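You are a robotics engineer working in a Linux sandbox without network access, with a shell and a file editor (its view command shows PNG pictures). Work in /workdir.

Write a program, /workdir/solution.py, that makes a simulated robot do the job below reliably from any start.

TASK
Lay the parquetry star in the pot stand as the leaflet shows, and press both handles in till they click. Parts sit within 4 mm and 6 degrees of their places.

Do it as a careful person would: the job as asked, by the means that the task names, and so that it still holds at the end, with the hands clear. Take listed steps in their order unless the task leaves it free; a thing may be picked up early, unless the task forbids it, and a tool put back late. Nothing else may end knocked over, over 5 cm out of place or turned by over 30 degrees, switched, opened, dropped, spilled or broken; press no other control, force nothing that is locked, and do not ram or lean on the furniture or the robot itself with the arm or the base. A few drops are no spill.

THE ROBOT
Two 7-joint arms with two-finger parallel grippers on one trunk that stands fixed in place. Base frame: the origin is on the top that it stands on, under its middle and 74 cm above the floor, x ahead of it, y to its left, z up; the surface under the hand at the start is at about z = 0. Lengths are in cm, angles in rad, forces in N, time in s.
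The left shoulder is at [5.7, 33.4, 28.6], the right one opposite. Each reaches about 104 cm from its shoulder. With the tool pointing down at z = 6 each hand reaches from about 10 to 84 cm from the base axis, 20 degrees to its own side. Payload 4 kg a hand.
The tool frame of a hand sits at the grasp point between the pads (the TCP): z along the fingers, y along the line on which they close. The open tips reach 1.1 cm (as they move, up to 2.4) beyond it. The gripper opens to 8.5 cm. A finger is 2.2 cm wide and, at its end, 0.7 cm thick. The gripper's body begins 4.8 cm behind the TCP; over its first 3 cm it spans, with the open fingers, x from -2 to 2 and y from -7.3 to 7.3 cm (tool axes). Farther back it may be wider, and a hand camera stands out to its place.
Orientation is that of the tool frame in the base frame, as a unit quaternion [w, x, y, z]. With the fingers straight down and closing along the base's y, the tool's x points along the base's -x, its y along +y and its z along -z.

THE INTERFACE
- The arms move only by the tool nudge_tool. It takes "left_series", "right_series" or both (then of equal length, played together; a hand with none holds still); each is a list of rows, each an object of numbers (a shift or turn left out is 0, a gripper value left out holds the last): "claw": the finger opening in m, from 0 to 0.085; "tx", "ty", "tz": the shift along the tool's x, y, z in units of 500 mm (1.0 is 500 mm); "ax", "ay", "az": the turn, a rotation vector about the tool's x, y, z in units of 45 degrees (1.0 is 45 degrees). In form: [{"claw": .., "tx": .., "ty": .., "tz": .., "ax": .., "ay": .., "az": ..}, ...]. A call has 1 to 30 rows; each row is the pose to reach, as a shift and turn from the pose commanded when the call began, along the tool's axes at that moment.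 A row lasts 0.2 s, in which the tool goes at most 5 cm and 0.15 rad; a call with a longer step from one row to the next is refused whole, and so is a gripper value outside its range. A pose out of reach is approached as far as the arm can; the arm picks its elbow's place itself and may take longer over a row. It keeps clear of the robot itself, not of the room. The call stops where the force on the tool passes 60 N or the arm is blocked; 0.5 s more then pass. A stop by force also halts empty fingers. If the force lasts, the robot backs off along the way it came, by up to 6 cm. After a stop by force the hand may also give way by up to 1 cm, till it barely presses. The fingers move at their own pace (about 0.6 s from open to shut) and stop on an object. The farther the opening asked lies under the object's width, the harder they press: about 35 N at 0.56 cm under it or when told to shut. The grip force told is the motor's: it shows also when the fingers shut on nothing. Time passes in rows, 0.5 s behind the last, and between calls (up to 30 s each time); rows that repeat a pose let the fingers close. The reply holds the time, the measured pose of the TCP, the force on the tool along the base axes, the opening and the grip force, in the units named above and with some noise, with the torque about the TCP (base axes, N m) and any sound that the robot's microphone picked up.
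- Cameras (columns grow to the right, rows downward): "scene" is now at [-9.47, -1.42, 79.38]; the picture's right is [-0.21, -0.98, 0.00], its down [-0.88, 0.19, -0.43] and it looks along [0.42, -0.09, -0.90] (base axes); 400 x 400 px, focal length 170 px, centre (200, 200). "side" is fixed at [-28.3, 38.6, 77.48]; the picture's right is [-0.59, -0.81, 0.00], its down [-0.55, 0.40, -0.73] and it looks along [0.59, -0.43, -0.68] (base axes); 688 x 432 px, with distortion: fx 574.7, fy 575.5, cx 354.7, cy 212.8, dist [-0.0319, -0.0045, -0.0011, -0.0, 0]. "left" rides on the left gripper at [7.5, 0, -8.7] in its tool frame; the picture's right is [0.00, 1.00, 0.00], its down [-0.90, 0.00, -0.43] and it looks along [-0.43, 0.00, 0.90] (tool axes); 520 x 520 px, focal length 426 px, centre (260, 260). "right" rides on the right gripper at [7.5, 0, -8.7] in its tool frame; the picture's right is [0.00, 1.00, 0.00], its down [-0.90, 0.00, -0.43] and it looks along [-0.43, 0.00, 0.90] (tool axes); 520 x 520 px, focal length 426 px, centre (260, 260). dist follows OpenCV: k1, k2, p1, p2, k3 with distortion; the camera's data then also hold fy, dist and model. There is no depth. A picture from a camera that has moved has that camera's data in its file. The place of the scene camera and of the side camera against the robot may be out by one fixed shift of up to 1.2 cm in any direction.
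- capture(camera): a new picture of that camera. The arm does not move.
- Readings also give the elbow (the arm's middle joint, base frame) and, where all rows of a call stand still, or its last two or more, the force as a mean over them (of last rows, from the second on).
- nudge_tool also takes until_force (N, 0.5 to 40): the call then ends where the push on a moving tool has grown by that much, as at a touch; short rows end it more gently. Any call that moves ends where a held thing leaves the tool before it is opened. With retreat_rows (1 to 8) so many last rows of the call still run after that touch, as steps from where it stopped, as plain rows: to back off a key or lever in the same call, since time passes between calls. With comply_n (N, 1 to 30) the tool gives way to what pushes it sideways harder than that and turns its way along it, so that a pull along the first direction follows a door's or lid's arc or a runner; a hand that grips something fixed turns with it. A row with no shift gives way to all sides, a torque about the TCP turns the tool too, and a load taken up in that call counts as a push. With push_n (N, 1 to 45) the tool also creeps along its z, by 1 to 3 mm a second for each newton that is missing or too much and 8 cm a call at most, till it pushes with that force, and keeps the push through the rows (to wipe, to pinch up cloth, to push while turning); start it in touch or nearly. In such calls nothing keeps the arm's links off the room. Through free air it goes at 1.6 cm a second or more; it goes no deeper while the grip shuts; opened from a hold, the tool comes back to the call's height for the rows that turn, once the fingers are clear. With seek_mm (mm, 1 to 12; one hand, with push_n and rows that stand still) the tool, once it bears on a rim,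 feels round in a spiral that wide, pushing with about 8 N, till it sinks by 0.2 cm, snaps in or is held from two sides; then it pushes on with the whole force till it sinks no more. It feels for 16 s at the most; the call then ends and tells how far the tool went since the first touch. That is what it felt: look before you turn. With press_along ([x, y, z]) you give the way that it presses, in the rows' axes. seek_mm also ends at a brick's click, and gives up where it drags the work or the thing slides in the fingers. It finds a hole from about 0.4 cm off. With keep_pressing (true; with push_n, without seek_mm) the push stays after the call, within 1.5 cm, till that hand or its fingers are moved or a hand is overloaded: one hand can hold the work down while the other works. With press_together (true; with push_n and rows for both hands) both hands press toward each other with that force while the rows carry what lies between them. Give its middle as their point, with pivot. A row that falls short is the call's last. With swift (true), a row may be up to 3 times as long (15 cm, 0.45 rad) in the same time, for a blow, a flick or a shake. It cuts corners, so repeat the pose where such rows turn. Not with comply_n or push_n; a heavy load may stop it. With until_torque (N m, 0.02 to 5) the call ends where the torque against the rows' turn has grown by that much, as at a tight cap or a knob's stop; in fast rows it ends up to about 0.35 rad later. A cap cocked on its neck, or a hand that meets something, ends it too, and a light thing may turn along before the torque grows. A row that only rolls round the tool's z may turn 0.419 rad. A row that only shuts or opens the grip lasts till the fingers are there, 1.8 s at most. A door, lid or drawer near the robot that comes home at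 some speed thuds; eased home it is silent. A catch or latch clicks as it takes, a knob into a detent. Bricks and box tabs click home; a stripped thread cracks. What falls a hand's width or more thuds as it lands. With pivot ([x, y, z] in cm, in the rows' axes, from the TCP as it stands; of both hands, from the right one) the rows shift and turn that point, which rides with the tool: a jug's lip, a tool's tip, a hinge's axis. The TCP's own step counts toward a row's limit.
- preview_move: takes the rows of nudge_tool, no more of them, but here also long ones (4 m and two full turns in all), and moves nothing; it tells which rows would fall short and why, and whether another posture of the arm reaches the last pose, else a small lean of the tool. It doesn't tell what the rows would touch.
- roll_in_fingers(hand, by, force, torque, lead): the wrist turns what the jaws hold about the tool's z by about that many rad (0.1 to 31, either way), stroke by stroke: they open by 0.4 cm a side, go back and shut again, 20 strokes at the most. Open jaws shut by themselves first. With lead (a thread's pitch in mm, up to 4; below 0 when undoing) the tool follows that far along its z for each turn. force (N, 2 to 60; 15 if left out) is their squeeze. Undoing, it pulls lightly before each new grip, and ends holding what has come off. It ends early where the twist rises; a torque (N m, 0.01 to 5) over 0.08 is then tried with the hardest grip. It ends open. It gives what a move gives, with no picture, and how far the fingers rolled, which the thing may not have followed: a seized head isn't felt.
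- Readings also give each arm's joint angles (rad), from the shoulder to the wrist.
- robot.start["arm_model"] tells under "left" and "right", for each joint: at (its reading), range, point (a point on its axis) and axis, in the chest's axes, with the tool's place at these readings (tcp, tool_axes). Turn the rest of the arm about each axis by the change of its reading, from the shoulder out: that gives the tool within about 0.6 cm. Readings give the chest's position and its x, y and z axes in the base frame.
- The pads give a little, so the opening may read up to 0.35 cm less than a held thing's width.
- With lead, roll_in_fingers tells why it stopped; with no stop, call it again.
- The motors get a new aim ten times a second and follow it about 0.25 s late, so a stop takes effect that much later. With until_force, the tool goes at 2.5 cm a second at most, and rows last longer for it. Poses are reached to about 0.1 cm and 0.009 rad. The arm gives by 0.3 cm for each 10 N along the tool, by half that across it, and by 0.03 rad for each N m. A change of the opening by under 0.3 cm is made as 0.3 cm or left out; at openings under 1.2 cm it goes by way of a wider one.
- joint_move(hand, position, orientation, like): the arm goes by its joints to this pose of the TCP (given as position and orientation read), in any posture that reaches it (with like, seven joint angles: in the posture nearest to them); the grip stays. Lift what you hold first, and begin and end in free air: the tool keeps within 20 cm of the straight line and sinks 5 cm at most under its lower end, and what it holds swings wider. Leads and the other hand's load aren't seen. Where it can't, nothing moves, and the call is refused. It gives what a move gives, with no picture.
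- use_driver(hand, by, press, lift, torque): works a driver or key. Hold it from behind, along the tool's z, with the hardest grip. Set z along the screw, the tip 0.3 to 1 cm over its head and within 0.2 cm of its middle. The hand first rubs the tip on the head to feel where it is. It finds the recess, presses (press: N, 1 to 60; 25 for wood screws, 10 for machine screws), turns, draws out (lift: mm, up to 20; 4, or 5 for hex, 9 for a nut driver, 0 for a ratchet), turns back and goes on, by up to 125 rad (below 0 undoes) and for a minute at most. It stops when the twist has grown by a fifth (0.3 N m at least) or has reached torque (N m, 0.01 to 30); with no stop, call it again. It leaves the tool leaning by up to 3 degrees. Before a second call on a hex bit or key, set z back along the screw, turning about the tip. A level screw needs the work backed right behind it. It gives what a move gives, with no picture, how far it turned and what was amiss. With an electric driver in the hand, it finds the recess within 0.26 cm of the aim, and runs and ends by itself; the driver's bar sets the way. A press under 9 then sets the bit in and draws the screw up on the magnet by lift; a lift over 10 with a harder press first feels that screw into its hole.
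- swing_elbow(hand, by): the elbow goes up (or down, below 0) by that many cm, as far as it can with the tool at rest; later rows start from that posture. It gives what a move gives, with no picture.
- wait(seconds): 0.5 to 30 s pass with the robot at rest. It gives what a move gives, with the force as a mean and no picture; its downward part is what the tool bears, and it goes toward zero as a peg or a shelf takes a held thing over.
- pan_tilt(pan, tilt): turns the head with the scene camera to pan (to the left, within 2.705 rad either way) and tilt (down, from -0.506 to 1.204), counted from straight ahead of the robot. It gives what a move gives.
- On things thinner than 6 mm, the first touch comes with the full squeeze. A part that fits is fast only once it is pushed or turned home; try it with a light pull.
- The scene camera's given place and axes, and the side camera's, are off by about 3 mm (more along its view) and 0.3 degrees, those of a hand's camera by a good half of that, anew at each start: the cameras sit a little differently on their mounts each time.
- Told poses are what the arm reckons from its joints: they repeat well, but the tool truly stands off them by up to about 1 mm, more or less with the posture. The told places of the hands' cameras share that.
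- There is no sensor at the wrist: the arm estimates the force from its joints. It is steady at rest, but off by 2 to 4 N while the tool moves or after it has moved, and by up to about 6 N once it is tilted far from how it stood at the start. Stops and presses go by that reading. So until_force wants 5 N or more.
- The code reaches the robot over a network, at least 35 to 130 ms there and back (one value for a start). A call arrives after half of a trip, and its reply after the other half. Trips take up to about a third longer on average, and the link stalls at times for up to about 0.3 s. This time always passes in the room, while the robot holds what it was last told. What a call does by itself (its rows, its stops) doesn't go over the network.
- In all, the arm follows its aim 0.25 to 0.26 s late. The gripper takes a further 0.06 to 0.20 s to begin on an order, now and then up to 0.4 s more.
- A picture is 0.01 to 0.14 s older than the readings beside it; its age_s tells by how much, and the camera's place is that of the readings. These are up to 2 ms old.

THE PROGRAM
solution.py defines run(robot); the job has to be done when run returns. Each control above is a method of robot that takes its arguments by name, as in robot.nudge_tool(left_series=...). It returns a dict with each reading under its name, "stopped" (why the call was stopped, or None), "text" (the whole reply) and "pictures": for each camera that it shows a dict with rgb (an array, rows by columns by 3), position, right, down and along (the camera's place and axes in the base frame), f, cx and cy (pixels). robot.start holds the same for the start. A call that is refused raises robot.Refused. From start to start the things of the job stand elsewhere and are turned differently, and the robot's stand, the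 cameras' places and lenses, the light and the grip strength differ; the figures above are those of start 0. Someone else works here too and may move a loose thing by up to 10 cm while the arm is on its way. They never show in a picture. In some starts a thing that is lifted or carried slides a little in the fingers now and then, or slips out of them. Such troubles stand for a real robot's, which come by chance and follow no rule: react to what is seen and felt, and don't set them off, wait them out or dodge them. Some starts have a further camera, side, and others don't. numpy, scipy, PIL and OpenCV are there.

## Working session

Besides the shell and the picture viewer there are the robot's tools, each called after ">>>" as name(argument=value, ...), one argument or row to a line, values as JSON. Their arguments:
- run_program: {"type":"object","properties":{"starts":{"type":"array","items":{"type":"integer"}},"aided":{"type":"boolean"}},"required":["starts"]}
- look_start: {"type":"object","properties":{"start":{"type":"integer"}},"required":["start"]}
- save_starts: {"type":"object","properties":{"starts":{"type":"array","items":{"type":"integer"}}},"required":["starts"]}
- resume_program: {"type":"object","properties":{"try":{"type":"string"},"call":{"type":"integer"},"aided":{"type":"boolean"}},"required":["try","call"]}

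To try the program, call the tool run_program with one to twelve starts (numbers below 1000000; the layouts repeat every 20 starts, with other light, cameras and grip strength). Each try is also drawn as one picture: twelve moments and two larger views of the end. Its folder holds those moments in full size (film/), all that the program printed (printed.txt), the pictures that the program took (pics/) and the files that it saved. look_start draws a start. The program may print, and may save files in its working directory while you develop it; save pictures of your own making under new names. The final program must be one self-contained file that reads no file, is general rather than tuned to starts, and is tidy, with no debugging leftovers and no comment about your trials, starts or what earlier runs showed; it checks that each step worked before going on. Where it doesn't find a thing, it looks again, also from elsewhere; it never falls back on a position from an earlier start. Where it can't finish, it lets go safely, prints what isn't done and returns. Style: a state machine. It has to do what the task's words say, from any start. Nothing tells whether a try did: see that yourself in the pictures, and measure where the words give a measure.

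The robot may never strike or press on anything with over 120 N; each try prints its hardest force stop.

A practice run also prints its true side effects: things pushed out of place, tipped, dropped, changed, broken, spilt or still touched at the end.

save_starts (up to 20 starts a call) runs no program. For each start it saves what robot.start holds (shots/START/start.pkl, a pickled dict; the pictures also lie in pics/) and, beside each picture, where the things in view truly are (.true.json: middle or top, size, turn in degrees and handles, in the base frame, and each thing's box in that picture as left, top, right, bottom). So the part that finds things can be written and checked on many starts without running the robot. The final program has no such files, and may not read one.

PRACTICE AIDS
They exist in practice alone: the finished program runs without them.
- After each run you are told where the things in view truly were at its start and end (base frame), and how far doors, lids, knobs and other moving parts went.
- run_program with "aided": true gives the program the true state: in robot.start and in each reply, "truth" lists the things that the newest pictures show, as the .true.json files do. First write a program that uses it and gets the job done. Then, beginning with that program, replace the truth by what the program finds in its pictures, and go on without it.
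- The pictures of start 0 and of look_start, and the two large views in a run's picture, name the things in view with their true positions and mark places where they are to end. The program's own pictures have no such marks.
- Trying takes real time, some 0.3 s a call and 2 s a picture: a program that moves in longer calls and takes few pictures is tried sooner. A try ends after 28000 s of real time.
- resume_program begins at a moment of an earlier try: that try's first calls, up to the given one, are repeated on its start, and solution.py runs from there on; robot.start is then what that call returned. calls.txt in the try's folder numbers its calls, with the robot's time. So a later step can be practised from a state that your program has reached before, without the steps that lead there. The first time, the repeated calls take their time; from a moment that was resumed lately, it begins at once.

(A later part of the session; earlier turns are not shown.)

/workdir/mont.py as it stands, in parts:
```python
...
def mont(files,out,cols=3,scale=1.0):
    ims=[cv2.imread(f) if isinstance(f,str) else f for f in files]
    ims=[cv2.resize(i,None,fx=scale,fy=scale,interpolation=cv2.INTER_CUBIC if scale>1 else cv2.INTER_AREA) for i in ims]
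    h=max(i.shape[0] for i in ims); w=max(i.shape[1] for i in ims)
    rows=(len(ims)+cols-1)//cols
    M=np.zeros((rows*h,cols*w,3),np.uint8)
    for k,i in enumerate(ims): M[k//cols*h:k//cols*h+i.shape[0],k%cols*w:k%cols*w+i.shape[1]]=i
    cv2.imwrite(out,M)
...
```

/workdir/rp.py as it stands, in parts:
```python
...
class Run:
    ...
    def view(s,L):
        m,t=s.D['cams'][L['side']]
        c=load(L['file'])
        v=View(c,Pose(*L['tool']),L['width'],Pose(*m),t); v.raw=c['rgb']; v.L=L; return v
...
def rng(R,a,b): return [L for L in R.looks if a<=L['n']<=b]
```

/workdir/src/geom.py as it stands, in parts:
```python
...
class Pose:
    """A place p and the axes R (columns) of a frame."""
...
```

```bash
cd /workdir && cat src/scene.py; cat src/dbg.py; cat rp.py
```

```text
# ---------------------------------------------------------------- what is where

ORDER = ("cream", "black", "red", "handle")
HALF_TURN = Pose([0, 0, 0], rot_z(np.pi))


def lattice(x, y, z, step):
    axes = [np.linspace(a, b, 1 + int(np.ceil(abs(b - a) / step))) for a, b in (x, y, z)]
    return np.stack(np.meshgrid(*axes), axis=-1).reshape(-1, 3)


HAND_BODY = np.vstack([lattice((-2.6, 2.6), (-8, 8), (-9.5, -3), 2.2),
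                       lattice((6, 10.6), (-2, 2), (-12, -7.7), 2.2),
                       lattice((-6, -3), (-2.5, 2.5), (-12.5, -7.7), 2.5),
                       lattice((3, 8.6), (-5.2, 5.2), (-17, -13), 2.7),
                       lattice((-4.5, 4.5), (-4.5, 4.5), (-35, -10), 3)])
HANDLE_POINTS = np.vstack([HANDLE[0] * [1, 0.4, 1], *HANDLE])[::2]
TILE_POINTS = np.vstack([prism(size * np.vstack([np.linspace(a, b, 5, endpoint=False) for a, b in ring(TILE)]),
                               -TILE_THICKNESS) for size in (1, 0.5)])


@functools.cache
def hand_points(width):
    """Points that fill the hand at this opening, in the tool frame."""
    tip, half = finger_reach(width), width / 2
    finger = np.vstack([lattice((-0.85, 0.85), (half, half + 0.66), (tip, tip), 0.45),
                        lattice((-1.1, 1.1), (half, half + 0.66), (tip - 3.7, tip - 0.25), 0.7),
                        lattice((-0.8, 0.8), (half + 1.35, half + 1.35), (tip - 3.9, tip - 1.1), 0.8),
                        lattice((-1.8, 1.8), (half, half + 3), (tip - 5.7, tip - 3.9), 1.5)])
    return np.vstack([finger, finger * [1, -1, 1], HAND_BODY])


class Room:
    """Convex obstacles on the table."""

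    def __init__(self, solids):
        self.solids = [(s.min(axis=0), s.max(axis=0), ConvexHull(s).equations) for s in solids]

    def gap(self, points, enough=3.0):
        """The least distance of the points from the table and the obstacles, up to `enough`."""
        gap = min(enough, points[:, 2].min())
        for low, high, planes in self.solids:
            near = points[np.all((points > low - gap - 1) & (points < high + gap + 1), axis=1)] if gap > -1 else ()
            if len(near):
                gap = min(gap, (near @ planes[:, :3].T + planes[:, 3]).max(axis=1).min())
        return gap


class Thing:
    """A tile (origin: the middle of its top, x along it) or a handle (the bar's middle, y along it, pegs at -z)."""

    def __init__(self, kind, pose):
        self.kind, self.pose, self.seen_closely = kind, pose, False
        self.failures, self.failed_arm = 0.0, None
        self.is_handle = kind == "handle"
        self.middle = -UP * (1.0 if self.is_handle else TILE_THICKNESS / 2)
        self.body = self.points()[self.points()[:, 2] > -COLLAR - 0.01] - self.middle

    def fail(self, weight, arm=None):
        self.failures, self.failed_arm = self.failures + weight, arm

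    def solids(self):
        return [self.pose(solid) for solid in (HANDLE if self.is_handle else TILE_BODY)]

    def points(self):
        """Points on the thing, in its own frame."""
        return HANDLE_POINTS if self.is_handle else TILE_POINTS

    def shown(self, view):
        """The share of the thing that is in the view, if that looks down on it steeply enough."""
        return view.shows(self.pose(self.points())) * (unit(view.camera.p - self.pose.p)[2] > 0.6)

    def covers(self, other, view):
        """Whether the other thing is of this kind and shows in the same spot of the view."""
        outline = cv2.convexHull(view.project(self.pose(self.points())).astype(np.float32))
        return other.kind == self.kind and cv2.pointPolygonTest(
            outline, view.project(other.pose(other.middle)).tolist(), False) > 0

    def lies_flat(self):
        return abs(self.pose.tilt - self.is_handle * np.pi / 2) < 1e-3

    def flattened(self, ground, eye):
        """The pose in which the thing lies flat on the level `ground` and looks much the same from `eye`."""
        axis = self.pose.R[:, 2]
        R = turn(swing(axis, unit(axis * [1, 1, 0]) if self.is_handle else UP)) @ self.pose.R
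        if self.is_handle:
            R = turn(swing(R[:, 1], unit(R[:, 1] * [1, 1, 0]))) @ R
        sight = self.pose(self.middle) - eye
        height = ground + (BAR_WIDTH if self.is_handle else TILE_THICKNESS) / 2
        return Pose(eye + sight * (height - eye[2]) / sight[2] - R @ self.middle, R)

    def attitudes(self):
        """The ways in which such a thing may lie, lean or stand."""
        if self.is_handle:
            return [rot_z(yaw) @ rot_x(roll) @ rot_y(tilt) for yaw in rad(np.arange(0, 360, 12))
                    for roll in rad([0, 14, -14]) for tilt in rad([0, 65, 90, 115, 140]) if tilt or not roll]
        leans = [tilt * heading(axis) for tilt in rad([18, 36, 60])
                 for axis in rad([0, 30, 90, 150, 180, 210, 270, 330])]
        leans += [np.zeros(3)] + [rad(90) * heading(axis) for axis in rad([30, 150, 210, 330])]
        return [rot_z(yaw) @ turn(lean) for yaw in rad(np.arange(0, 180, 15)) for lean in leans]


class Place:
    """Where a part belongs, in the stand's frame.

    filled: the part is there; true: it is seen not to lie askew; home: it is felt to be down, or has clicked;
    perched: a tile that seems to be there is felt to stand too high, and counts as loose.
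    """

    def __init__(self, kind, pose):
        self.kind, self.pose, self.seen = kind, pose, None
        self.filled = self.true = self.home = self.perched = False
        self.tries = 0


def leaflet_pattern():
    """A cream and black star, red tiles between its points and a handle on each tab."""
    top = TILE_THICKNESS - STAND_DEPTH
    rings = (("cream", (-90, 30, 150), 3.64, 0), ("black", (90, -30, -150), 3.64, 0),
             ("red", range(0, 360, 60), 6.3, 90))
    return ([Place(kind, Pose(radius * heading(rad(angle)) + top * UP, rot_z(rad(angle + across))))
             for kind, angles, radius, across in rings for angle in angles]
            + [Place("handle", Pose((0, side * HOLE_LINE, COLLAR), rot_z(np.pi / 2))) for side in (-1, 1)])


class Scene:
    """The board, the leaflet, the stand with its places, and the loose parts."""

    def __init__(self, arms):
        self.posts = [np.array([0.0, 0.0, 0.0])] + [arm.shoulder * [1, 1, 0] for arm in arms]
        self.board = self.leaflet = self.stand = None
        self.places, self.loose, self.missing = leaflet_pattern(), [], []

    def laid(self):
        return [Thing(place.kind, self.stand @ place.pose) for place in self.places if place.filled]

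    def open_places(self):
        """The places of the step that is due."""
        for kind in ORDER:
            places = [place for place in self.places if place.kind == kind and not place.filled]
            if places:
                return places
        return []

    def room(self, without=None, full_holders=False):
        """The obstacles; with full_holders, a handle is taken to stand in each holder, seen there or not."""
        top = HOLDER_TOP + full_holders * (COLLAR + BAR_WIDTH / 2)
        solids = [self.board(prism(BOARD, -BOARD_TOP)), self.leaflet(LEAFLET),
                  *(self.board(prism(holder, 0, top - BOARD_TOP)) for holder in HOLDERS),
                  *(self.stand(prism(outline, -STAND_HEIGHT)) for outline in (RIM_OUTSIDE, *TABS)),
                  *(post + prism(polygon(6, 8), 0, 12) for post in self.posts)]
        return Room(solids + [s for thing in self.laid() + self.loose if thing is not without for s in thing.solids()])

    def level(self, points, tiles=()):
        """The heights of what a loose part would lie on at these points, counting the given loose tiles."""
        layers = [(self.board, BOARD, BOARD_TOP), *((self.board, holder, HOLDER_TOP) for holder in HOLDERS),
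                  *((self.stand, outline, STAND_TOP) for outline in (RIM_OUTSIDE, *TABS)),
                  (self.stand, RIM_INSIDE, STAND_TOP - STAND_DEPTH),
                  *((tile.pose, 1.04 * TILE, STAND_TOP - STAND_DEPTH + TILE_THICKNESS)
                    for tile in self.laid() if not tile.is_handle),
                  *((tile.pose, TILE, tile.pose.p[2]) for tile in tiles)]
        heights = np.zeros(np.shape(points)[:-1])
        for frame, outline, z in layers:
            offset, way = frame.inverse()(points)[..., None, :2] - outline, np.roll(outline, -1, axis=0) - outline
            inside = np.all(way[:, 0] * offset[..., 1] > way[:, 1] * offset[..., 0], axis=-1)
            heights = np.where(inside, z, heights)
        return heights

    def on_table(self, p, view):
        """Whether the view shows the table at this point, and not the leaflet or the robot."""
        hiding = [self.leaflet(LEAFLET + (1.2, 0, 0)), *(post + prism(polygon(6, 8), 0, 12) for post in self.posts)]
        return 0 < p[0] and abs(p[1]) < 76 and view.sees(view.project(p[None]), view.without(hiding, view.whole))[0]

    def over_stand(self, thing):
        x, y, _ = self.stand.inverse()(thing.pose.p)
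        return np.hypot(x, y) < 10 or (abs(x) < 6 and abs(y) < 13)

    def sweep(self, start, goal):
        """The bearing of the start from the stand's middle, and the angle round the stand from there to the goal."""
        a, b = (np.arctan2(p[1] - self.stand.p[1], p[0] - self.stand.p[0]) for p in (start, goal))
        return a, wrap(b - a)

    def way_round(self, start, goal, radius=11.5):
        """Corners of a way that keeps outside the stand till it turns in to the goal, so as not to cross laid tiles."""
        bearing, angle = self.sweep(start, goal)
        straight = np.arccos(radius / max(radius, flat_distance(start, self.stand.p)))
        arc = np.arange(abs(angle), min(straight, abs(angle)) - 1e-6, -0.5)[::-1] * np.sign(angle)
        return [self.stand.p * [1, 1, 0] + radius * heading(bearing + a) + goal[2] * UP for a in arc]

    def refit_stand(self, views, hiding=(), slack=0.25):
        fit = fit_stand(self.stand, views, [*hiding, *(s for thing in self.laid() for s in thing.solids())], slack)
        if fit.match < 0.62 + 0.02 * max(0, 16 - fit.count) or fit.count < 8:
            return False
        self.stand = fit.pose
        return True

    def relocate_stand(self, views, hiding=()):
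        """Finds the stand again, also if it has been moved."""
        if self.refit_stand(views, hiding):
            return True
        fit = find_stand(views, self.stand.yaw)
        if fit:
            self.stand = fit.pose
        return fit is not None

    def judge(self, place, views):
        """Notes whether the views show the right tile in the place, and how far it lies off."""
        pose = self.stand @ place.pose
        fit = fit_model(pose, views, tile_top_edges, [0.25, 0.25, 0.2, 0.03, 0.03, 0.06], reaches=(14, 7, 5), sharp=1.3)
        off = pose.inverse() @ fit.pose
        shift, turned = np.hypot(*off.p[:2]), abs(off.yaw)
        place.filled = bool(fit.match > 0.6 and shift < 0.8 and turned < rad(12) and off.p[2] < 1.0
                            and tile_colour(fit.pose, views) == place.kind)
        place.true = bool(place.filled and shift < 0.25 + 0.025 * place.tries and turned < rad(4 + 0.3 * place.tries))
        place.home, place.seen = place.home and place.filled, fit.pose

    def half_laid(self):
        """A loose tile that lies partly in a free place of its colour, and that place; or None."""
        for place, thing in itertools.product(self.open_places(), self.loose):
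            off = (self.stand @ place.pose).inverse() @ thing.pose
            if (place.kind == thing.kind != "handle" and np.hypot(*off.p[:2]) < 2.5 and off.tilt < rad(35)
                    and abs(wrap(off.yaw, np.pi)) < rad(20) and place.tries < 5):
                return thing, place
        return None

    def adopt_handles(self):
        """Counts a loose handle that stands with its pegs in a tab's holes as put there."""
        for place, thing in itertools.product(self.places, list(self.loose)):
            off = (self.stand @ place.pose).inverse() @ thing.pose
            if (place.kind == thing.kind == "handle" and np.linalg.norm(off.p) < 0.5 and off.tilt < rad(10)
                    and abs(wrap(off.yaw, np.pi)) < rad(5)):
                self.loose.remove(thing)
                place.filled, place.true, place.home, place.seen = True, True, False, thing.pose

    def levels_about(self, points, slack, tiles=()):
        """The levels all round each point, at the distance `slack`."""
        return self.level(points[..., None, :] + ring(polygon(slack, 5), 0.0)[:, 0], tiles)

    def supports(self, thing):
        """The loose tiles on which the part might lie."""
        return [other for other in self.loose if not other.is_handle and other.pose.tilt < rad(15)
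                and flat_distance(other.pose.p, thing.pose.p) < 8 and not self.same(thing, other)]

    def unrest(self, thing):
        """How far the part is from resting: sunk into what is under it, afloat, or hanging over its support."""
        points = thing.pose(thing.middle + thing.body)
        sunk = self.levels_about(points, 0.45).min(axis=-1) - points[:, 2]
        touch = self.levels_about(points, 0.45, self.supports(thing)).max(axis=-1) - points[:, 2]
        contacts = points[touch > min(0.0, touch.max()) - 0.15 - 0.4 * np.sin(min(thing.pose.tilt, 0.6)), :2]
        footing = cv2.convexHull(contacts.astype(np.float32))
        inside = cv2.pointPolygonTest(footing, thing.pose(thing.middle)[:2].tolist(), True)
        hanging = 1.5 if thing.pose.tilt > rad(145) else np.clip(-inside, 0, 1.5)
        return 4 * np.clip(sunk.max() - 0.05, 0, 0.6) + np.clip(-touch.max(), 0, 1) + hanging

    def rate(self, thing, fit, views, patches):
        """How well a part's fit agrees with the edges and colours in the views, and with what it must rest on."""
        beside = [s for other in self.laid() if other.kind == thing.kind for s in other.solids()]
        overlap = np.mean([view.overlap(thing.solids(), patches[view][thing.kind], view.without(beside))
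                           for view in views])
        return fit.match * np.sqrt(overlap * np.sqrt(fit.shown)) - 0.13 * self.unrest(thing) + 0.14 * thing.lies_flat()

    def rested(self, thing, eye):
        """The part's pose, moved along the sight from `eye` until it just touches what is under it."""
        pose, sight = thing.pose, thing.pose.p - eye
        for _ in range(2):
            points = pose(thing.middle + thing.body)
            ground = self.levels_about(points, 0.45, self.supports(thing)).min(axis=-1)
            pose = pose.moved(np.max(ground - points[:, 2]) * sight / sight[2])
        return pose

    def fits_near(self, guess, views):
        """Fits of a part near the guess: a free one, and those that rest or lie flat on what is under it.

        One view alone leaves a handle's distance open, so a known handle is also tried where it was."""
        fit_part, eye = fit_loose_handle if guess.is_handle else fit_tile, views[-1].camera.p
        fits = [fit_part(guess.pose, views)]
        free = Thing(guess.kind, fits[0].pose)
        poses = [self.rested(free, eye)] if fits[0].match > 0.55 and self.unrest(free) > 0.3 else []
        if abs(free.pose.tilt - free.is_handle * np.pi / 2) < rad(45 if free.is_handle else 25):
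            grounds = np.unique(self.level(free.pose(free.middle + 0.8 * free.body), self.supports(guess)))
            poses += [free.flattened(ground, eye) for ground in grounds]
        fits += [fit_part(pose, views, resting=True) for pose in poses]
        if guess.is_handle and guess in self.loose and len(views) == 1:
            fits.append(fit_handle(guess.pose, views, (0.1, 0.1, 0.1, 0.03, 0.03, 0.03)))
        return [fit for fit in fits if guess.is_handle or fit.match > 0.62 and fit.shown > 0.45 and (
            fit.pose.tilt > rad(50) or tile_colour(fit.pose, views) == guess.kind and stands_out(fit.pose, views))]

    def outline_guesses(self, view, known):
        """Tiles whose outline shows in the view, more or less level."""
        for guess in tile_guesses(view):
            pixel = view.project(guess.p)
            if not any(flat_distance(view.back(pixel, tile.pose.p[2]), tile.pose.p) < 1.0 and not tile.is_handle
                       and abs(wrap(guess.yaw - tile.pose.yaw, np.pi)) < rad(20) for tile in known):
                guess = Pose(view.back(pixel, max(2.0, self.level(guess.p) + 1.0)), guess.R)
                colour = tile_colour(guess, [view])
                if colour:
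                    yield Thing(colour, guess)

    def patch_guesses(self, view, known, patches):
        """For each patch of a part's colour that the known parts do not explain, the poses that cover it best."""
        for kind in ORDER:
            usable = view.without([s for thing in known if thing.kind == kind for s in thing.solids()])
            patch = patches[kind] & (usable > 0)
            labels, count = ndimage.label(ndimage.binary_dilation(patch, iterations=3 if kind == "handle" else 1))
            for label in range(1, count + 1):
                pixels = np.argwhere(patch & (labels == label))[:, ::-1]
                p = view.back(pixels.mean(axis=0), 2.0)
                area = len(pixels) * (np.linalg.norm(p - view.camera.p) / view.f) ** 2
                if not (3.5 < area < 36 and self.on_table(p, view) and unit(view.camera.p - p)[2] > 0.6):
                    continue
                model = Thing(kind, Pose(p))
                attitudes = np.array(model.attitudes())
                shapes = model.body @ attitudes.transpose(0, 2, 1)
                sight, middles = (p - view.camera.p) / (p - view.camera.p)[2], np.tile(p, (len(attitudes), 1))
                for _ in range(2):
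                    points = middles[:, None] + shapes[:, ::2]
                    ground = self.levels_about(points, 0.6, self.supports(model)).min(axis=-1)
                    middles += np.max(ground - points[..., 2], axis=1, keepdims=True) * sight
                things = [Thing(kind, Pose(middle - R @ model.middle, R)) for middle, R in zip(middles, attitudes)]
                overlaps = np.array([view.overlap(thing.solids(), patch, usable) for thing in things])
                best = []
                for k in np.argsort(-overlaps)[:40]:
                    if overlaps[k] > (0.35 if model.is_handle else 0.6) and all(
                            np.linalg.norm(rotvec(attitudes[k] @ other.pose.R.T)) > 0.4 for other in best):
                        best.append(things[k])
                yield from (thing for thing in best[:6] if thing.shown(view) > 0.8)

    def find_parts(self, views, known):
        """The loose parts that the views show, besides those known."""
        patches = {view: colour_patches(view) for view in views}
        laid, rated = self.laid(), []

        def consider(guess, source):
            near = [view for view in views if view is not source and guess.shown(view) > 0.5]
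            for fit in self.fits_near(guess, near + [source]):
                thing = Thing(guess.kind, fit.pose)
                rated.append((self.rate(thing, fit, near + [source], patches), thing, source))

        def certain():
            return laid + known + [thing for score, thing, _ in rated if score > (0.65 if thing.is_handle else 0.85)]

        for old in self.loose:
            if old not in known:
                consider(old, max(views, key=old.shown))
        for view in views:
            for guess in self.outline_guesses(view, certain()):
                if self.on_table(guess.pose.p, view) and guess.shown(view):
                    consider(guess, view)
        for view in views:
            for guess in self.patch_guesses(view, certain(), patches[view]):
                consider(guess, view)
        parts = []
        for score, thing, view in sorted(rated, key=lambda entry: -entry[0]):
            if (score > (0.3 if thing.is_handle else 0.48) and not self.is_laid(thing)
                    and not any(other.covers(thing, view) for other in known + parts)):
                parts.append(thing)
        return parts

    @staticmethod
    def same(a, b, within=3.0):
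        return a.kind == b.kind and flat_distance(a.pose(a.middle), b.pose(b.middle)) < within

    def is_laid(self, thing):
        """Whether the part is one of those laid, and not another tile on top of it."""
        return any(self.same(thing, part, 1.5) and (part.is_handle or thing.pose.p[2] < part.pose.p[2] + 1.05)
                   for part in self.laid())

    def scan(self, views):
        """Brings the list of loose parts up to date with what the views show."""
        self.loose = [old for old in self.loose if not self.is_laid(old)]
        unseen = [old for old in self.loose if max(map(old.shown, views)) < 0.9]
        found = self.find_parts(views, unseen)
        self.missing += [old for old in self.loose if old not in unseen]
        self.loose = unseen
        for new in found:
            thing = min((old for old in self.missing if self.same(old, new)), default=new,
                        key=lambda old: flat_distance(old.pose.p, new.pose.p))
            if thing is not new:
                self.missing.remove(thing)
                thing.pose = min((new.pose, new.pose @ HALF_TURN),
                                 key=lambda pose: np.linalg.norm(rotvec(pose.R @ thing.pose.R.T)))
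            self.loose.append(thing)


import pickle, time, traceback
np.set_printoptions(precision=2, suppress=True, linewidth=200)
LOG, LOOKS, PERCH = [], [], False
class Spy:
    def __init__(s, r): s.r = r; s.start = r.start; s.Refused = r.Refused; s.n = 0; s.truth = []; s.t = 0; s.events = []
    def __getattr__(s, n):
        def f(**k):
            s.n += 1
            try: d = getattr(s.r, n)(**k)
            except s.Refused as e:
                LOG.append(f'    [{s.n}] {n} REFUSED {str(e)[:160]}'); raise
            T = d.get('truth')
            if T is not None: s.truth = T.get('things', []) if isinstance(T, dict) else T
            s.t = d.get('time_s', s.t)
            if n == 'preview_move':
                if 'short' in d['text']: LOG.append(f'    [{s.n}] preview {d["text"][:260]!r}')
            elif n == 'joint_move': LOG.append(f'    [{s.n}] joint_move {d.get("stopped")} dq {np.abs(np.array(d[k["hand"] + "_joint angles"]) - k["like"]).max():.2f}')
            elif d.get('stopped') or d.get('heard'): LOG.append(f'    [{s.n}] {n} stopped={d.get("stopped")} heard={d.get("heard")} F={d.get("left_force")} {d.get("right_force")}')
            return d
        return f
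def terr(spy, kind, pose):
    P = pose([0, 0, -1.7 if kind == 'handle' else -.65]); T = [t for t in spy.truth if kind in t['name']]
    if not T: return ''
    t = min(T, key=lambda t: flat_distance(P, t['centre']))
    yaw = np.degrees(pose.yaw if kind != 'handle' else np.arctan2(pose.R[1, 1], pose.R[0, 1]) + np.pi / 2)
    return f"err {P - t['centre']} yaw {wrap(yaw - t['yaw'], 180):.1f} tilt {np.degrees(pose.tilt):.1f}/{t['tilt']}"
def run(robot):
    spy = Spy(robot); job = Job(spy); cur = ['']; t0 = time.time()
    for arm in job.arms:
        def look(arm=arm, old=arm.look):
            v = old(); LOOKS.append(dict(n=spy.n, side=arm.side, tool=(arm.pose.p, arm.pose.R), width=arm.width, state=cur[0], truth=spy.truth, cam=np.array(v.picture['position']),
                kind=job.task and job.task.thing.kind, pose=job.task and (job.task.thing.pose.p, job.task.thing.pose.R), hold=job.task and (job.task.hold.p, job.task.hold.R),
                stand=job.scene.stand and (job.scene.stand.p, job.scene.stand.R), filled=[p.filled for p in job.scene.places], place=job.task and job.task.place and job.scene.places.index(job.task.place),
                taken=job.task and (job.task.taken.p, job.task.taken.R), cplace=job.place and job.scene.places.index(job.place))); return v
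        arm.look = look
        def settle(reply, goal, arm=arm, old=arm.settle):
            ok = old(reply, goal)
            if not ok and not arm.stopped and cur[0] != 'press': LOG.append(f'    [{spy.n}] short {arm.side} {arm.pose.p - goal.p} {np.linalg.norm(rotvec(arm.pose.R @ goal.R.T)):.3f} q {arm.joints}')
            return ok
        arm.settle = settle
    names = [n for n in 'retract correct survey choose approach refuse search pick lost carry align put_aside lay withdraw check insert press review inspect regain_stand nudge feel relocate shove slide drag'.split() if hasattr(job, n)]
    for n in names:
        def st(n=n, old=getattr(job, n)):
            cur[0] = n; c0 = time.process_time(); k = len(LOG); n0 = spy.n
            try: nxt = old()
            except Exception as e:
                if not isinstance(e, spy.Refused): LOG.append(traceback.format_exc()); print('EXC', LOG[-1][-300:])
                raise
            t = job.task; info = ''
            if n == 'survey': info = ' '.join(f'{k}:{sum(x.kind == k for x in job.scene.loose)}' for k in ORDER)
            elif n == 'choose' and t and nxt.__name__ == 'approach': info = f'{t.thing.kind} {t.thing.pose.p} {t.arm.side} w{t.grip.width}/{t.grip.opening} cost {t.cost:.1f} -> {job.scene.places.index(t.place) if t.place else t.goal.p} {"SWING" * t.swings}'
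            elif n in ('search', 'shove', 'drag'): info = ' '.join(f'{x.kind} {x.pose.p} {terr(spy, x.kind, x.pose)}' for x in job.scene.loose if flat_distance(x.pose.p, job.thing.pose.p) < 6)
            elif n in ('approach', 'align'): info = terr(spy, t.thing.kind, t.thing.pose)
            if n in ('align', 'lay', 'insert'): d = t.hold @ t.grip.tool; info += f' hold {t.hold.p - t.grip.tool.inverse().p} {np.degrees(rotvec(d.R))} stand {job.scene.stand.p} {np.degrees(job.scene.stand.yaw):.1f}'
            if n in ('check', 'feel'): info = terr(spy, job.place.kind, job.scene.stand @ job.place.pose)
            if n == 'check' and job.place.seen: o = (job.scene.stand @ job.place.pose).inverse() @ job.place.seen; info += f' off {o.p} {np.degrees(o.yaw):.1f}'
            if n == 'inspect': info = ''.join('.ftD'[int(p.filled) + int(p.true) + int(p.home)] for p in job.scene.places) + str([(x.kind, x.pose.p) for x in job.scene.loose if job.scene.over_stand(x)])
            LOG.insert(k, f'{n0:4d} {spy.t:5.0f}s {n}>{nxt.__name__} {info} cpu {time.process_time() - c0:.1f}')
            return nxt
        st.__name__ = n; setattr(job, n, st)
    def lowest_way(arm, way, points, lowest, old=job.lowest_way):
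        w = old(arm, way, points, lowest)
        if cur[0] == 'carry': LOG.append(f'    way n={len(way)} ' + (f'z {max(p.p[2] for p in w):.1f}' if w else 'NONE')) if not w or max(p.p[2] for p in w) > 11 else None
        return w
    job.lowest_way = lowest_way
    if PERCH:
        old_lay = job.lay; rng = np.random.default_rng(int(robot.start['left_position'][0] * 100))
        def lay():
            t = job.task
            if t.thing.kind == 'red' and not t.thing.failures:
                o = unit(t.goal.p * [1, 1, 0]); t.goal = t.goal.moved(rng.uniform(.1, .45) * o + rng.uniform(-.2, .2) * np.cross(UP, o))
            return old_lay()
        job.lay = lay
    job.STEP_LIMIT = 260
    try: job.run()
    except Exception: LOG.append(traceback.format_exc()); print(LOG[-1][-700:])
    open('log.txt', 'w').write('\n'.join(LOG) + '\n')
    S = job.scene; pk = lambda p: p and (p.p, p.R)
    pickle.dump(dict(looks=LOOKS, cams={a.side: (pk(a.mount), a.tint) for a in job.arms}, board=pk(S.board), leaflet=pk(S.leaflet)), open('looks.pkl', 'wb'))
    from collections import Counter
    print(f'{spy.t:.0f}s sim {time.time() - t0:.0f}s real', {k: v for k, v in Counter(l.split()[2].split('>')[0] for l in LOG if l[:4].strip().isdigit()).items() if k not in ('choose', 'carry', 'align', 'check')})
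from lib import *
class FakeArm:
    def __init__(s,y): s.shoulder=np.array([5.7,y,28.6])
class Run:
    def __init__(s,name):
        s.dir=glob.glob(f'/workdir/runs/{name}*')[0]; s.D=pickle.load(open(s.dir+'/looks.pkl','rb')); s.looks=s.D['looks']
        F=sorted((f for f in glob.glob(s.dir+'/pics/*.png') if ('left' in f or 'right' in f) and '/000_' not in f),key=lambda f:int(os.path.basename(f).split('_')[0]))
        assert len(F)==len(s.looks),(len(F),len(s.looks))
        for f,L in zip(F,s.looks): L['file']=f
    def view(s,L):
        m,t=s.D['cams'][L['side']]
        c=load(L['file'])
        v=View(c,Pose(*L['tool']),L['width'],Pose(*m),t); v.raw=c['rgb']; v.L=L; return v
    def at(s,n): return [L for L in s.looks if L['n']==n][0]
    def scene(s,L):
        S=Scene([FakeArm(33.4),FakeArm(-33.4)]); S.board=Pose(*s.D['board']); S.leaflet=Pose(*s.D['leaflet']); S.stand=L['stand'] and Pose(*L['stand'])
        for p,f in zip(S.places,L['filled']): p.filled=f
        return S
class FakeRobot:
    def __init__(s,n=16): s.start=pickle.load(open(f'/workdir/shots/{n}/start.pkl','rb')); s.start.setdefault('stopped',None)
def arms(n=16):
    r=FakeRobot(n); return [Arm(r,h) for h in ('left','right')]
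def outline(t,v):
    eye=t.pose.inverse()(v.camera.p)
    return t.pose(silhouette(HANDLE,eye) if t.is_handle else tile_edges(eye))
def show(R,looks,P,r=200,scale=1.6,rescan=True):
    V=[R.view(L) for L in looks]; S=R.scene(looks[-1])
    if rescan: S.scan(V); print([(t.kind,t.pose.p,round(np.degrees(t.pose.tilt))) for t in S.loose])
    return [draw(v,[(outline(t,v),(0,255,0)) for t in S.loose],scale=scale,crop=(np.array(P,float),r)) for v in V]
def rng(R,a,b): return [L for L in R.looks if a<=L['n']<=b]
```

```bash
cd /workdir && grep -n "" runs/037_start554/log.txt | awk -F: '{print}' | sed -n '/ 4[6-9][0-9] /,$p' | cut -c1-330 | head -50; sed -n 440,530p runs/037_start554/calls.txt | cut -c1-200 | tail -45
```

```text
113: 462   664s choose>inspect  cpu 0.0
114: 462   679s inspect>choose DDDDDDDDDDDD..[] cpu 1.9
115: 472   679s choose>approach handle [31.99 21.17  5.12] left w7.0/8.3 cost 2.8 -> 13  cpu 0.1
116: 472   698s approach>pick err [-0.07  0.15 -0.07] yaw -0.3 tilt 0.6/0 cpu 1.5
117: 482   706s pick>carry  cpu 0.0
118: 488   709s carry>align  cpu 0.0
119: 490   709s align>regain_stand err [-0.09  0.13 -0.13] yaw 0.6 tilt 0.4/0 hold [-0.02 -0.05 -0.04] [ 0.7  -0.13  0.17] stand [32.01 -9.99  2.54] -0.0 cpu 0.3
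120: 491   723s regain_stand>carry  cpu 0.2
121: 498   736s carry>align  cpu 0.1
122:    way n=21 z 26.0
123: 502   736s align>regain_stand err [ 0.01  0.16 -0.04] yaw -0.4 tilt 0.3/0 hold [ 0.01 -0.02 -0.01] [ 0.34 -0.05  0.03] stand [ 31.99 -10.03   2.5 ] 0.1 cpu 0.2
124: 503   753s regain_stand>put_aside  cpu 0.2
125: 511   766s put_aside>choose  cpu 0.4
126: 518   766s choose>approach handle [ 23.11 -44.45   1.52] left w7.0/8.3 cost 2.9 -> 13  cpu 0.1
127: 518   766s approach>refuse err [-0.06  0.02  0.03] yaw -1.1 tilt 73.3/72 cpu 0.1
128:    [519] preview "left hand would fall short: row 1, 2 (row 1: the arm would meet the robot's body; short by 7.8 cm and 0.0 rad; another posture of the arm reaches the last pose)"
129:    [520] preview "left hand would fall short: row 1, 2 (row 1: the arm would meet the robot's body; short by 7.8 cm and 0.0 rad; another posture of the arm reaches the last pose)"
130:    [521] preview "left hand would fall short: row 1, 2 (row 1: the arm would meet the robot's body; short by 7.8 cm and 0.0 rad; another posture of the arm reaches the last pose)"
131:    [522] preview "left hand would fall short: row 1, 2 (row 1: the arm would meet the robot's body; short by 7.8 cm and 0.0 rad; another posture of the arm reaches the last pose)"
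132:    [523] preview "left hand would fall short: row 1, 2 (row 1: the arm would meet the robot's body; short by 7.8 cm and 0.0 rad; another posture of the arm reaches the last pose)"
133:    [524] preview "left hand would fall short: row 1, 2 (row 1: the arm would meet the robot's body; short by 7.8 cm and 0.0 rad; another posture of the arm reaches the last pose)"
134: 524   766s refuse>choose  cpu 0.0
135: 524   766s choose>approach handle [ 23.11 -44.45   1.52] right w1.2/2.8 cost 1.2 -> [ 28.   -51.95   0.65]  cpu 0.4
136: 524   766s approach>refuse err [-0.06  0.02  0.03] yaw -1.1 tilt 73.3/72 cpu 0.1
137:    [525] preview "left hand would fall short: row 1, 2 (row 1: the arm would meet the robot's body; short by 7.8 cm and 0.0 rad; another posture of the arm reaches the last pose)"
138:    [526] preview "left hand would fall short: row 1, 2 (row 1: the arm would meet the robot's body; short by 7.8 cm and 0.0 rad; another posture of the arm reaches the last pose)"
139:    [527] preview "left hand would fall short: row 1, 2 (row 1: the arm would meet the robot's body; short by 7.8 cm and 0.0 rad; another posture of the arm reaches the last pose)"
140:    [528] preview "left hand would fall short: row 1, 2 (row 1: the arm would meet the robot's body; short by 7.8 cm and 0.0 rad; another posture of the arm reaches the last pose)"
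141:    [529] preview "left hand would fall short: row 1, 2 (row 1: the arm would meet the robot's body; short by 7.8 cm and 0.0 rad; another posture of the arm reaches the last pose)"
142:    [530] preview "left hand would fall short: row 1, 2 (row 1: the arm would meet the robot's body; short by 7.8 cm and 0.0 rad; another posture of the arm reaches the last pose)"
143:    [531] preview "left hand would fall short: row 1, 2 (row 1: the arm would meet the robot's body; short by 7.8 cm and 0.0 rad; another posture of the arm reaches the last pose)"
144:    [532] preview "left hand would fall short: row 1, 2 (row 1: the arm would meet the robot's body; short by 7.8 cm and 0.0 rad; another posture of the arm reaches the last pose)"
145: 532   766s refuse>choose  cpu 0.0
146: 532   766s choose>approach handle [ 23.11 -44.45   1.52] right w1.2/2.8 cost 2.5 -> [ 28.   -51.95   0.65]  cpu 0.5
147: 532   766s approach>refuse err [-0.06  0.02  0.03] yaw -1.1 tilt 73.3/72 cpu 0.1
148:    [533] preview "left hand would fall short: row 1, 2 (row 1: the arm would meet the robot's body; short by 7.8 cm and 0.0 rad; another posture of the arm reaches the last pose)"
149:    [534] preview "left hand would fall short: row 1, 2 (row 1: the arm would meet the robot's body; short by 7.8 cm and 0.0 rad; another posture of the arm reaches the last pose)"
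150:    [535] preview "left hand would fall short: row 1, 2 (row 1: the arm would meet the robot's body; short by 7.8 cm and 0.0 rad; another posture of the arm reaches the last pose)"
151:    [536] preview "left hand would fall short: row 1, 2 (row 1: the arm would meet the robot's body; short by 7.8 cm and 0.0 rad; another posture of the arm reaches the last pose)"
152:    [537] preview "left hand would fall short: row 1, 2 (row 1: the arm would meet the robot's body; short by 7.8 cm and 0.0 rad; another posture of the arm reaches the last pose)"
153:    [538] preview "left hand would fall short: row 1, 2 (row 1: the arm would meet the robot's body; short by 7.8 cm and 0.0 rad; another posture of the arm reaches the last pose)"
154:    [539] preview "left hand would fall short: row 1, 2 (row 1: the arm would meet the robot's body; short by 7.8 cm and 0.0 rad; another posture of the arm reaches the last pose)"
155:    [540] preview "left hand would fall short: row 1, 2 (row 1: the arm would meet the robot's body; short by 7.8 cm and 0.0 rad; another posture of the arm reaches the last pose)"
156: 540   766s refuse>choose  cpu 0.0
157: 540   766s choose>approach handle [ 23.11 -44.45   1.52] right w1.2/2.2 cost 3.0 -> [ 28.   -51.95   0.65]  cpu 0.3
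158: 540   766s approach>refuse err [-0.06  0.02  0.03] yaw -1.1 tilt 73.3/72 cpu 0.1
159:    [541] preview "left hand would fall short: row 1, 2 (row 1: the arm would meet the robot's body; short by 7.8 cm and 0.0 rad; another posture of the arm reaches the last pose)"
160:    [542] preview "left hand would fall short: row 1, 2 (row 1: the arm would meet the robot's body; short by 7.8 cm and 0.0 rad; another posture of the arm reaches the last pose)"
161:    [543] preview "left hand would fall short: row 1, 2 (row 1: the arm would meet the robot's body; short by 7.8 cm and 0.0 rad; another posture of the arm reaches the last pose)"
162:    [544] preview "left hand would fall short: row 1, 2 (row 1: the arm would meet the robot's body; short by 7.8 cm and 0.0 rad; another posture of the arm reaches the last pose)"
486 703.0 s nudge_tool
487 704.3 s nudge_tool
488 705.5 s nudge_tool
489 705.7 s preview_move
490 708.8 s nudge_tool
491 708.9 s capture
492 709.4 s preview_move
493 712.2 s nudge_tool
494 712.4 s capture
495 712.6 s preview_move
496 717.9 s nudge_tool
497 722.7 s nudge_tool
498 722.8 s capture
499 725.4 s swing_elbow
500 725.6 s preview_move
501 730.8 s nudge_tool
502 735.6 s nudge_tool
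503 735.8 s capture
504 738.6 s swing_elbow
505 738.8 s preview_move
506 742.2 s nudge_tool
507 742.3 s capture
508 742.6 s preview_move
509 747.8 s nudge_tool
510 752.7 s nudge_tool
511 752.8 s capture
512 756.0 s swing_elbow
513 756.2 s preview_move
514 759.5 s nudge_tool
515 759.7 s capture
516 762.8 s nudge_tool
517 763.8 s nudge_tool
518 766.5 s nudge_tool
519 766.8 s preview_move
520 767.0 s preview_move
521 767.2 s preview_move
522 767.3 s preview_move
523 767.5 s preview_move
524 767.6 s preview_move
525 768.1 s preview_move
526 768.3 s preview_move
527 768.5 s preview_move
528 768.6 s preview_move
529 768.7 s preview_move
530 768.9 s preview_move
```

```bash
cd /workdir && cat > w7.py <<'E'
from rp import *
R=Run('037_start554')
Ls=rng(R,470,520)
ims=[]
for L in Ls:
    v=R.view(L); print(L['n'],L['state'],L['tool'][0].round(1), np.degrees(np.pi-Pose(*L['tool']).tilt).round())
    ims.append(v.raw)
mont(ims[-9:],'v/a.png',3)
E
python w7.py; grep -n "def fit_stand" -A45 src/parts.py
```

```text
472 inspect [ 32. -10.  15.] 0.0
479 approach [37.9 12.6 13.2] 52.0
482 approach [32.  15.8  8.7] 52.0
491 align [32.1 -1.6  8.6] 52.0
494 regain_stand [ 32.  -10.1  26. ] 0.0
498 regain_stand [ 32.  -10.1  25.9] 0.0
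503 align [32.  -1.6  8.6] 52.0
507 regain_stand [ 32.  -10.1  25.9] 0.0
511 regain_stand [ 32.  -10.1  26. ] 0.0
515 put_aside [ 25.7 -25.6   5.3] 38.0
111:def fit_stand(guess, views, hiding=(), slack=0.25):
112-    sigma = [slack, slack, 0.08, 0.002, 0.002, slack / 8]
113-    fit = fit_model(Pose([*guess.p[:2], STAND_TOP], guess.R), views, stand_edges, sigma,
114-                    reaches=(8 + 40 * slack, 6, 4), hiding=hiding)
115-    x, y, z = fit.pose.p
116-    fit.pose = Pose([x, y, np.clip(z, STAND_TOP - 0.1, STAND_TOP + 0.1)], rot_z(fit.pose.yaw))
117-    return fit
118-
119-
120-def find_stand(views, yaw=0.0):
121-    """The stand's fit, with its x axis the nearer of the two ways to `yaw`."""
122-    score, yaws = TABLE.search(TABLE.mosaic(views, STAND_TOP, warmth), [RIM_OUTSIDE, *TABS], polygon(13, 16),
123-                               yaw + rad(np.arange(-90, 90, 4)))
124-    fits = [fit_stand(guess, views, slack=0.5) for guess in TABLE.peaks(score, yaws, STAND_TOP, 0.2, 6)[:3]]
125-    return max((fit for fit in fits if fit.match > 0.55), key=lambda fit: fit.match, default=None)
126-
127-
128-def tile_edges(eye):
129-    if eye[2] < -TILE_THICKNESS / 2:
130-        return TILE_FLIP(tile_edges(TILE_FLIP(eye)))
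131-    if unit(eye)[2] > 0.3:
132-        return trimmed(prism_edges(TILE, -TILE_THICKNESS, 0.08, eye), 0.3)
133-    down = TILE_THICKNESS * UP
134-    faces = [(a, b, b - down, a - down) for a, b in ring(TILE, 0.0) if np.cross(b - a, UP) @ (eye - a) > 0]
135-    return trimmed(np.vstack([ring(face) for face in faces] + [ring(TILE, 0.0)] * int(eye[2] > 0)), 0.2)
136-
137-
138-def tile_top_edges(eye):
139-    return trimmed(prism_edges(TILE, None, 0.06, eye), 0.3)
140-
141-
142-def brassness(tones):
143-    return np.clip((tones[..., 2] - tones[..., 1] - 0.15) / 0.3, 0, 1)
144-
145-
146-def tile_tones(tones):
147-    """Where each of the tiles' colours shows."""
148-    bright, red, yellow = np.moveaxis(tones, -1, 0)
149-    warm, pink = red + yellow, red - yellow
150-    return {"red": (pink > 0.36) & (red > 0.42),
151-            "black": (pink < 0.17) & ((pink > 0.025) & (warm < 0.3) & (bright < 0.4) | (warm < 0.6) & (bright < -1.35)),
152-            "cream": (pink + warm / 2 < 0.145) & (warm > 0.12) & (abs(pink + 0.14) < 0.16) & (bright > -1.15)}
153-
154-
155-def colour_patches(view):
156-    """For each kind of part, the pixels of its colour."""
```

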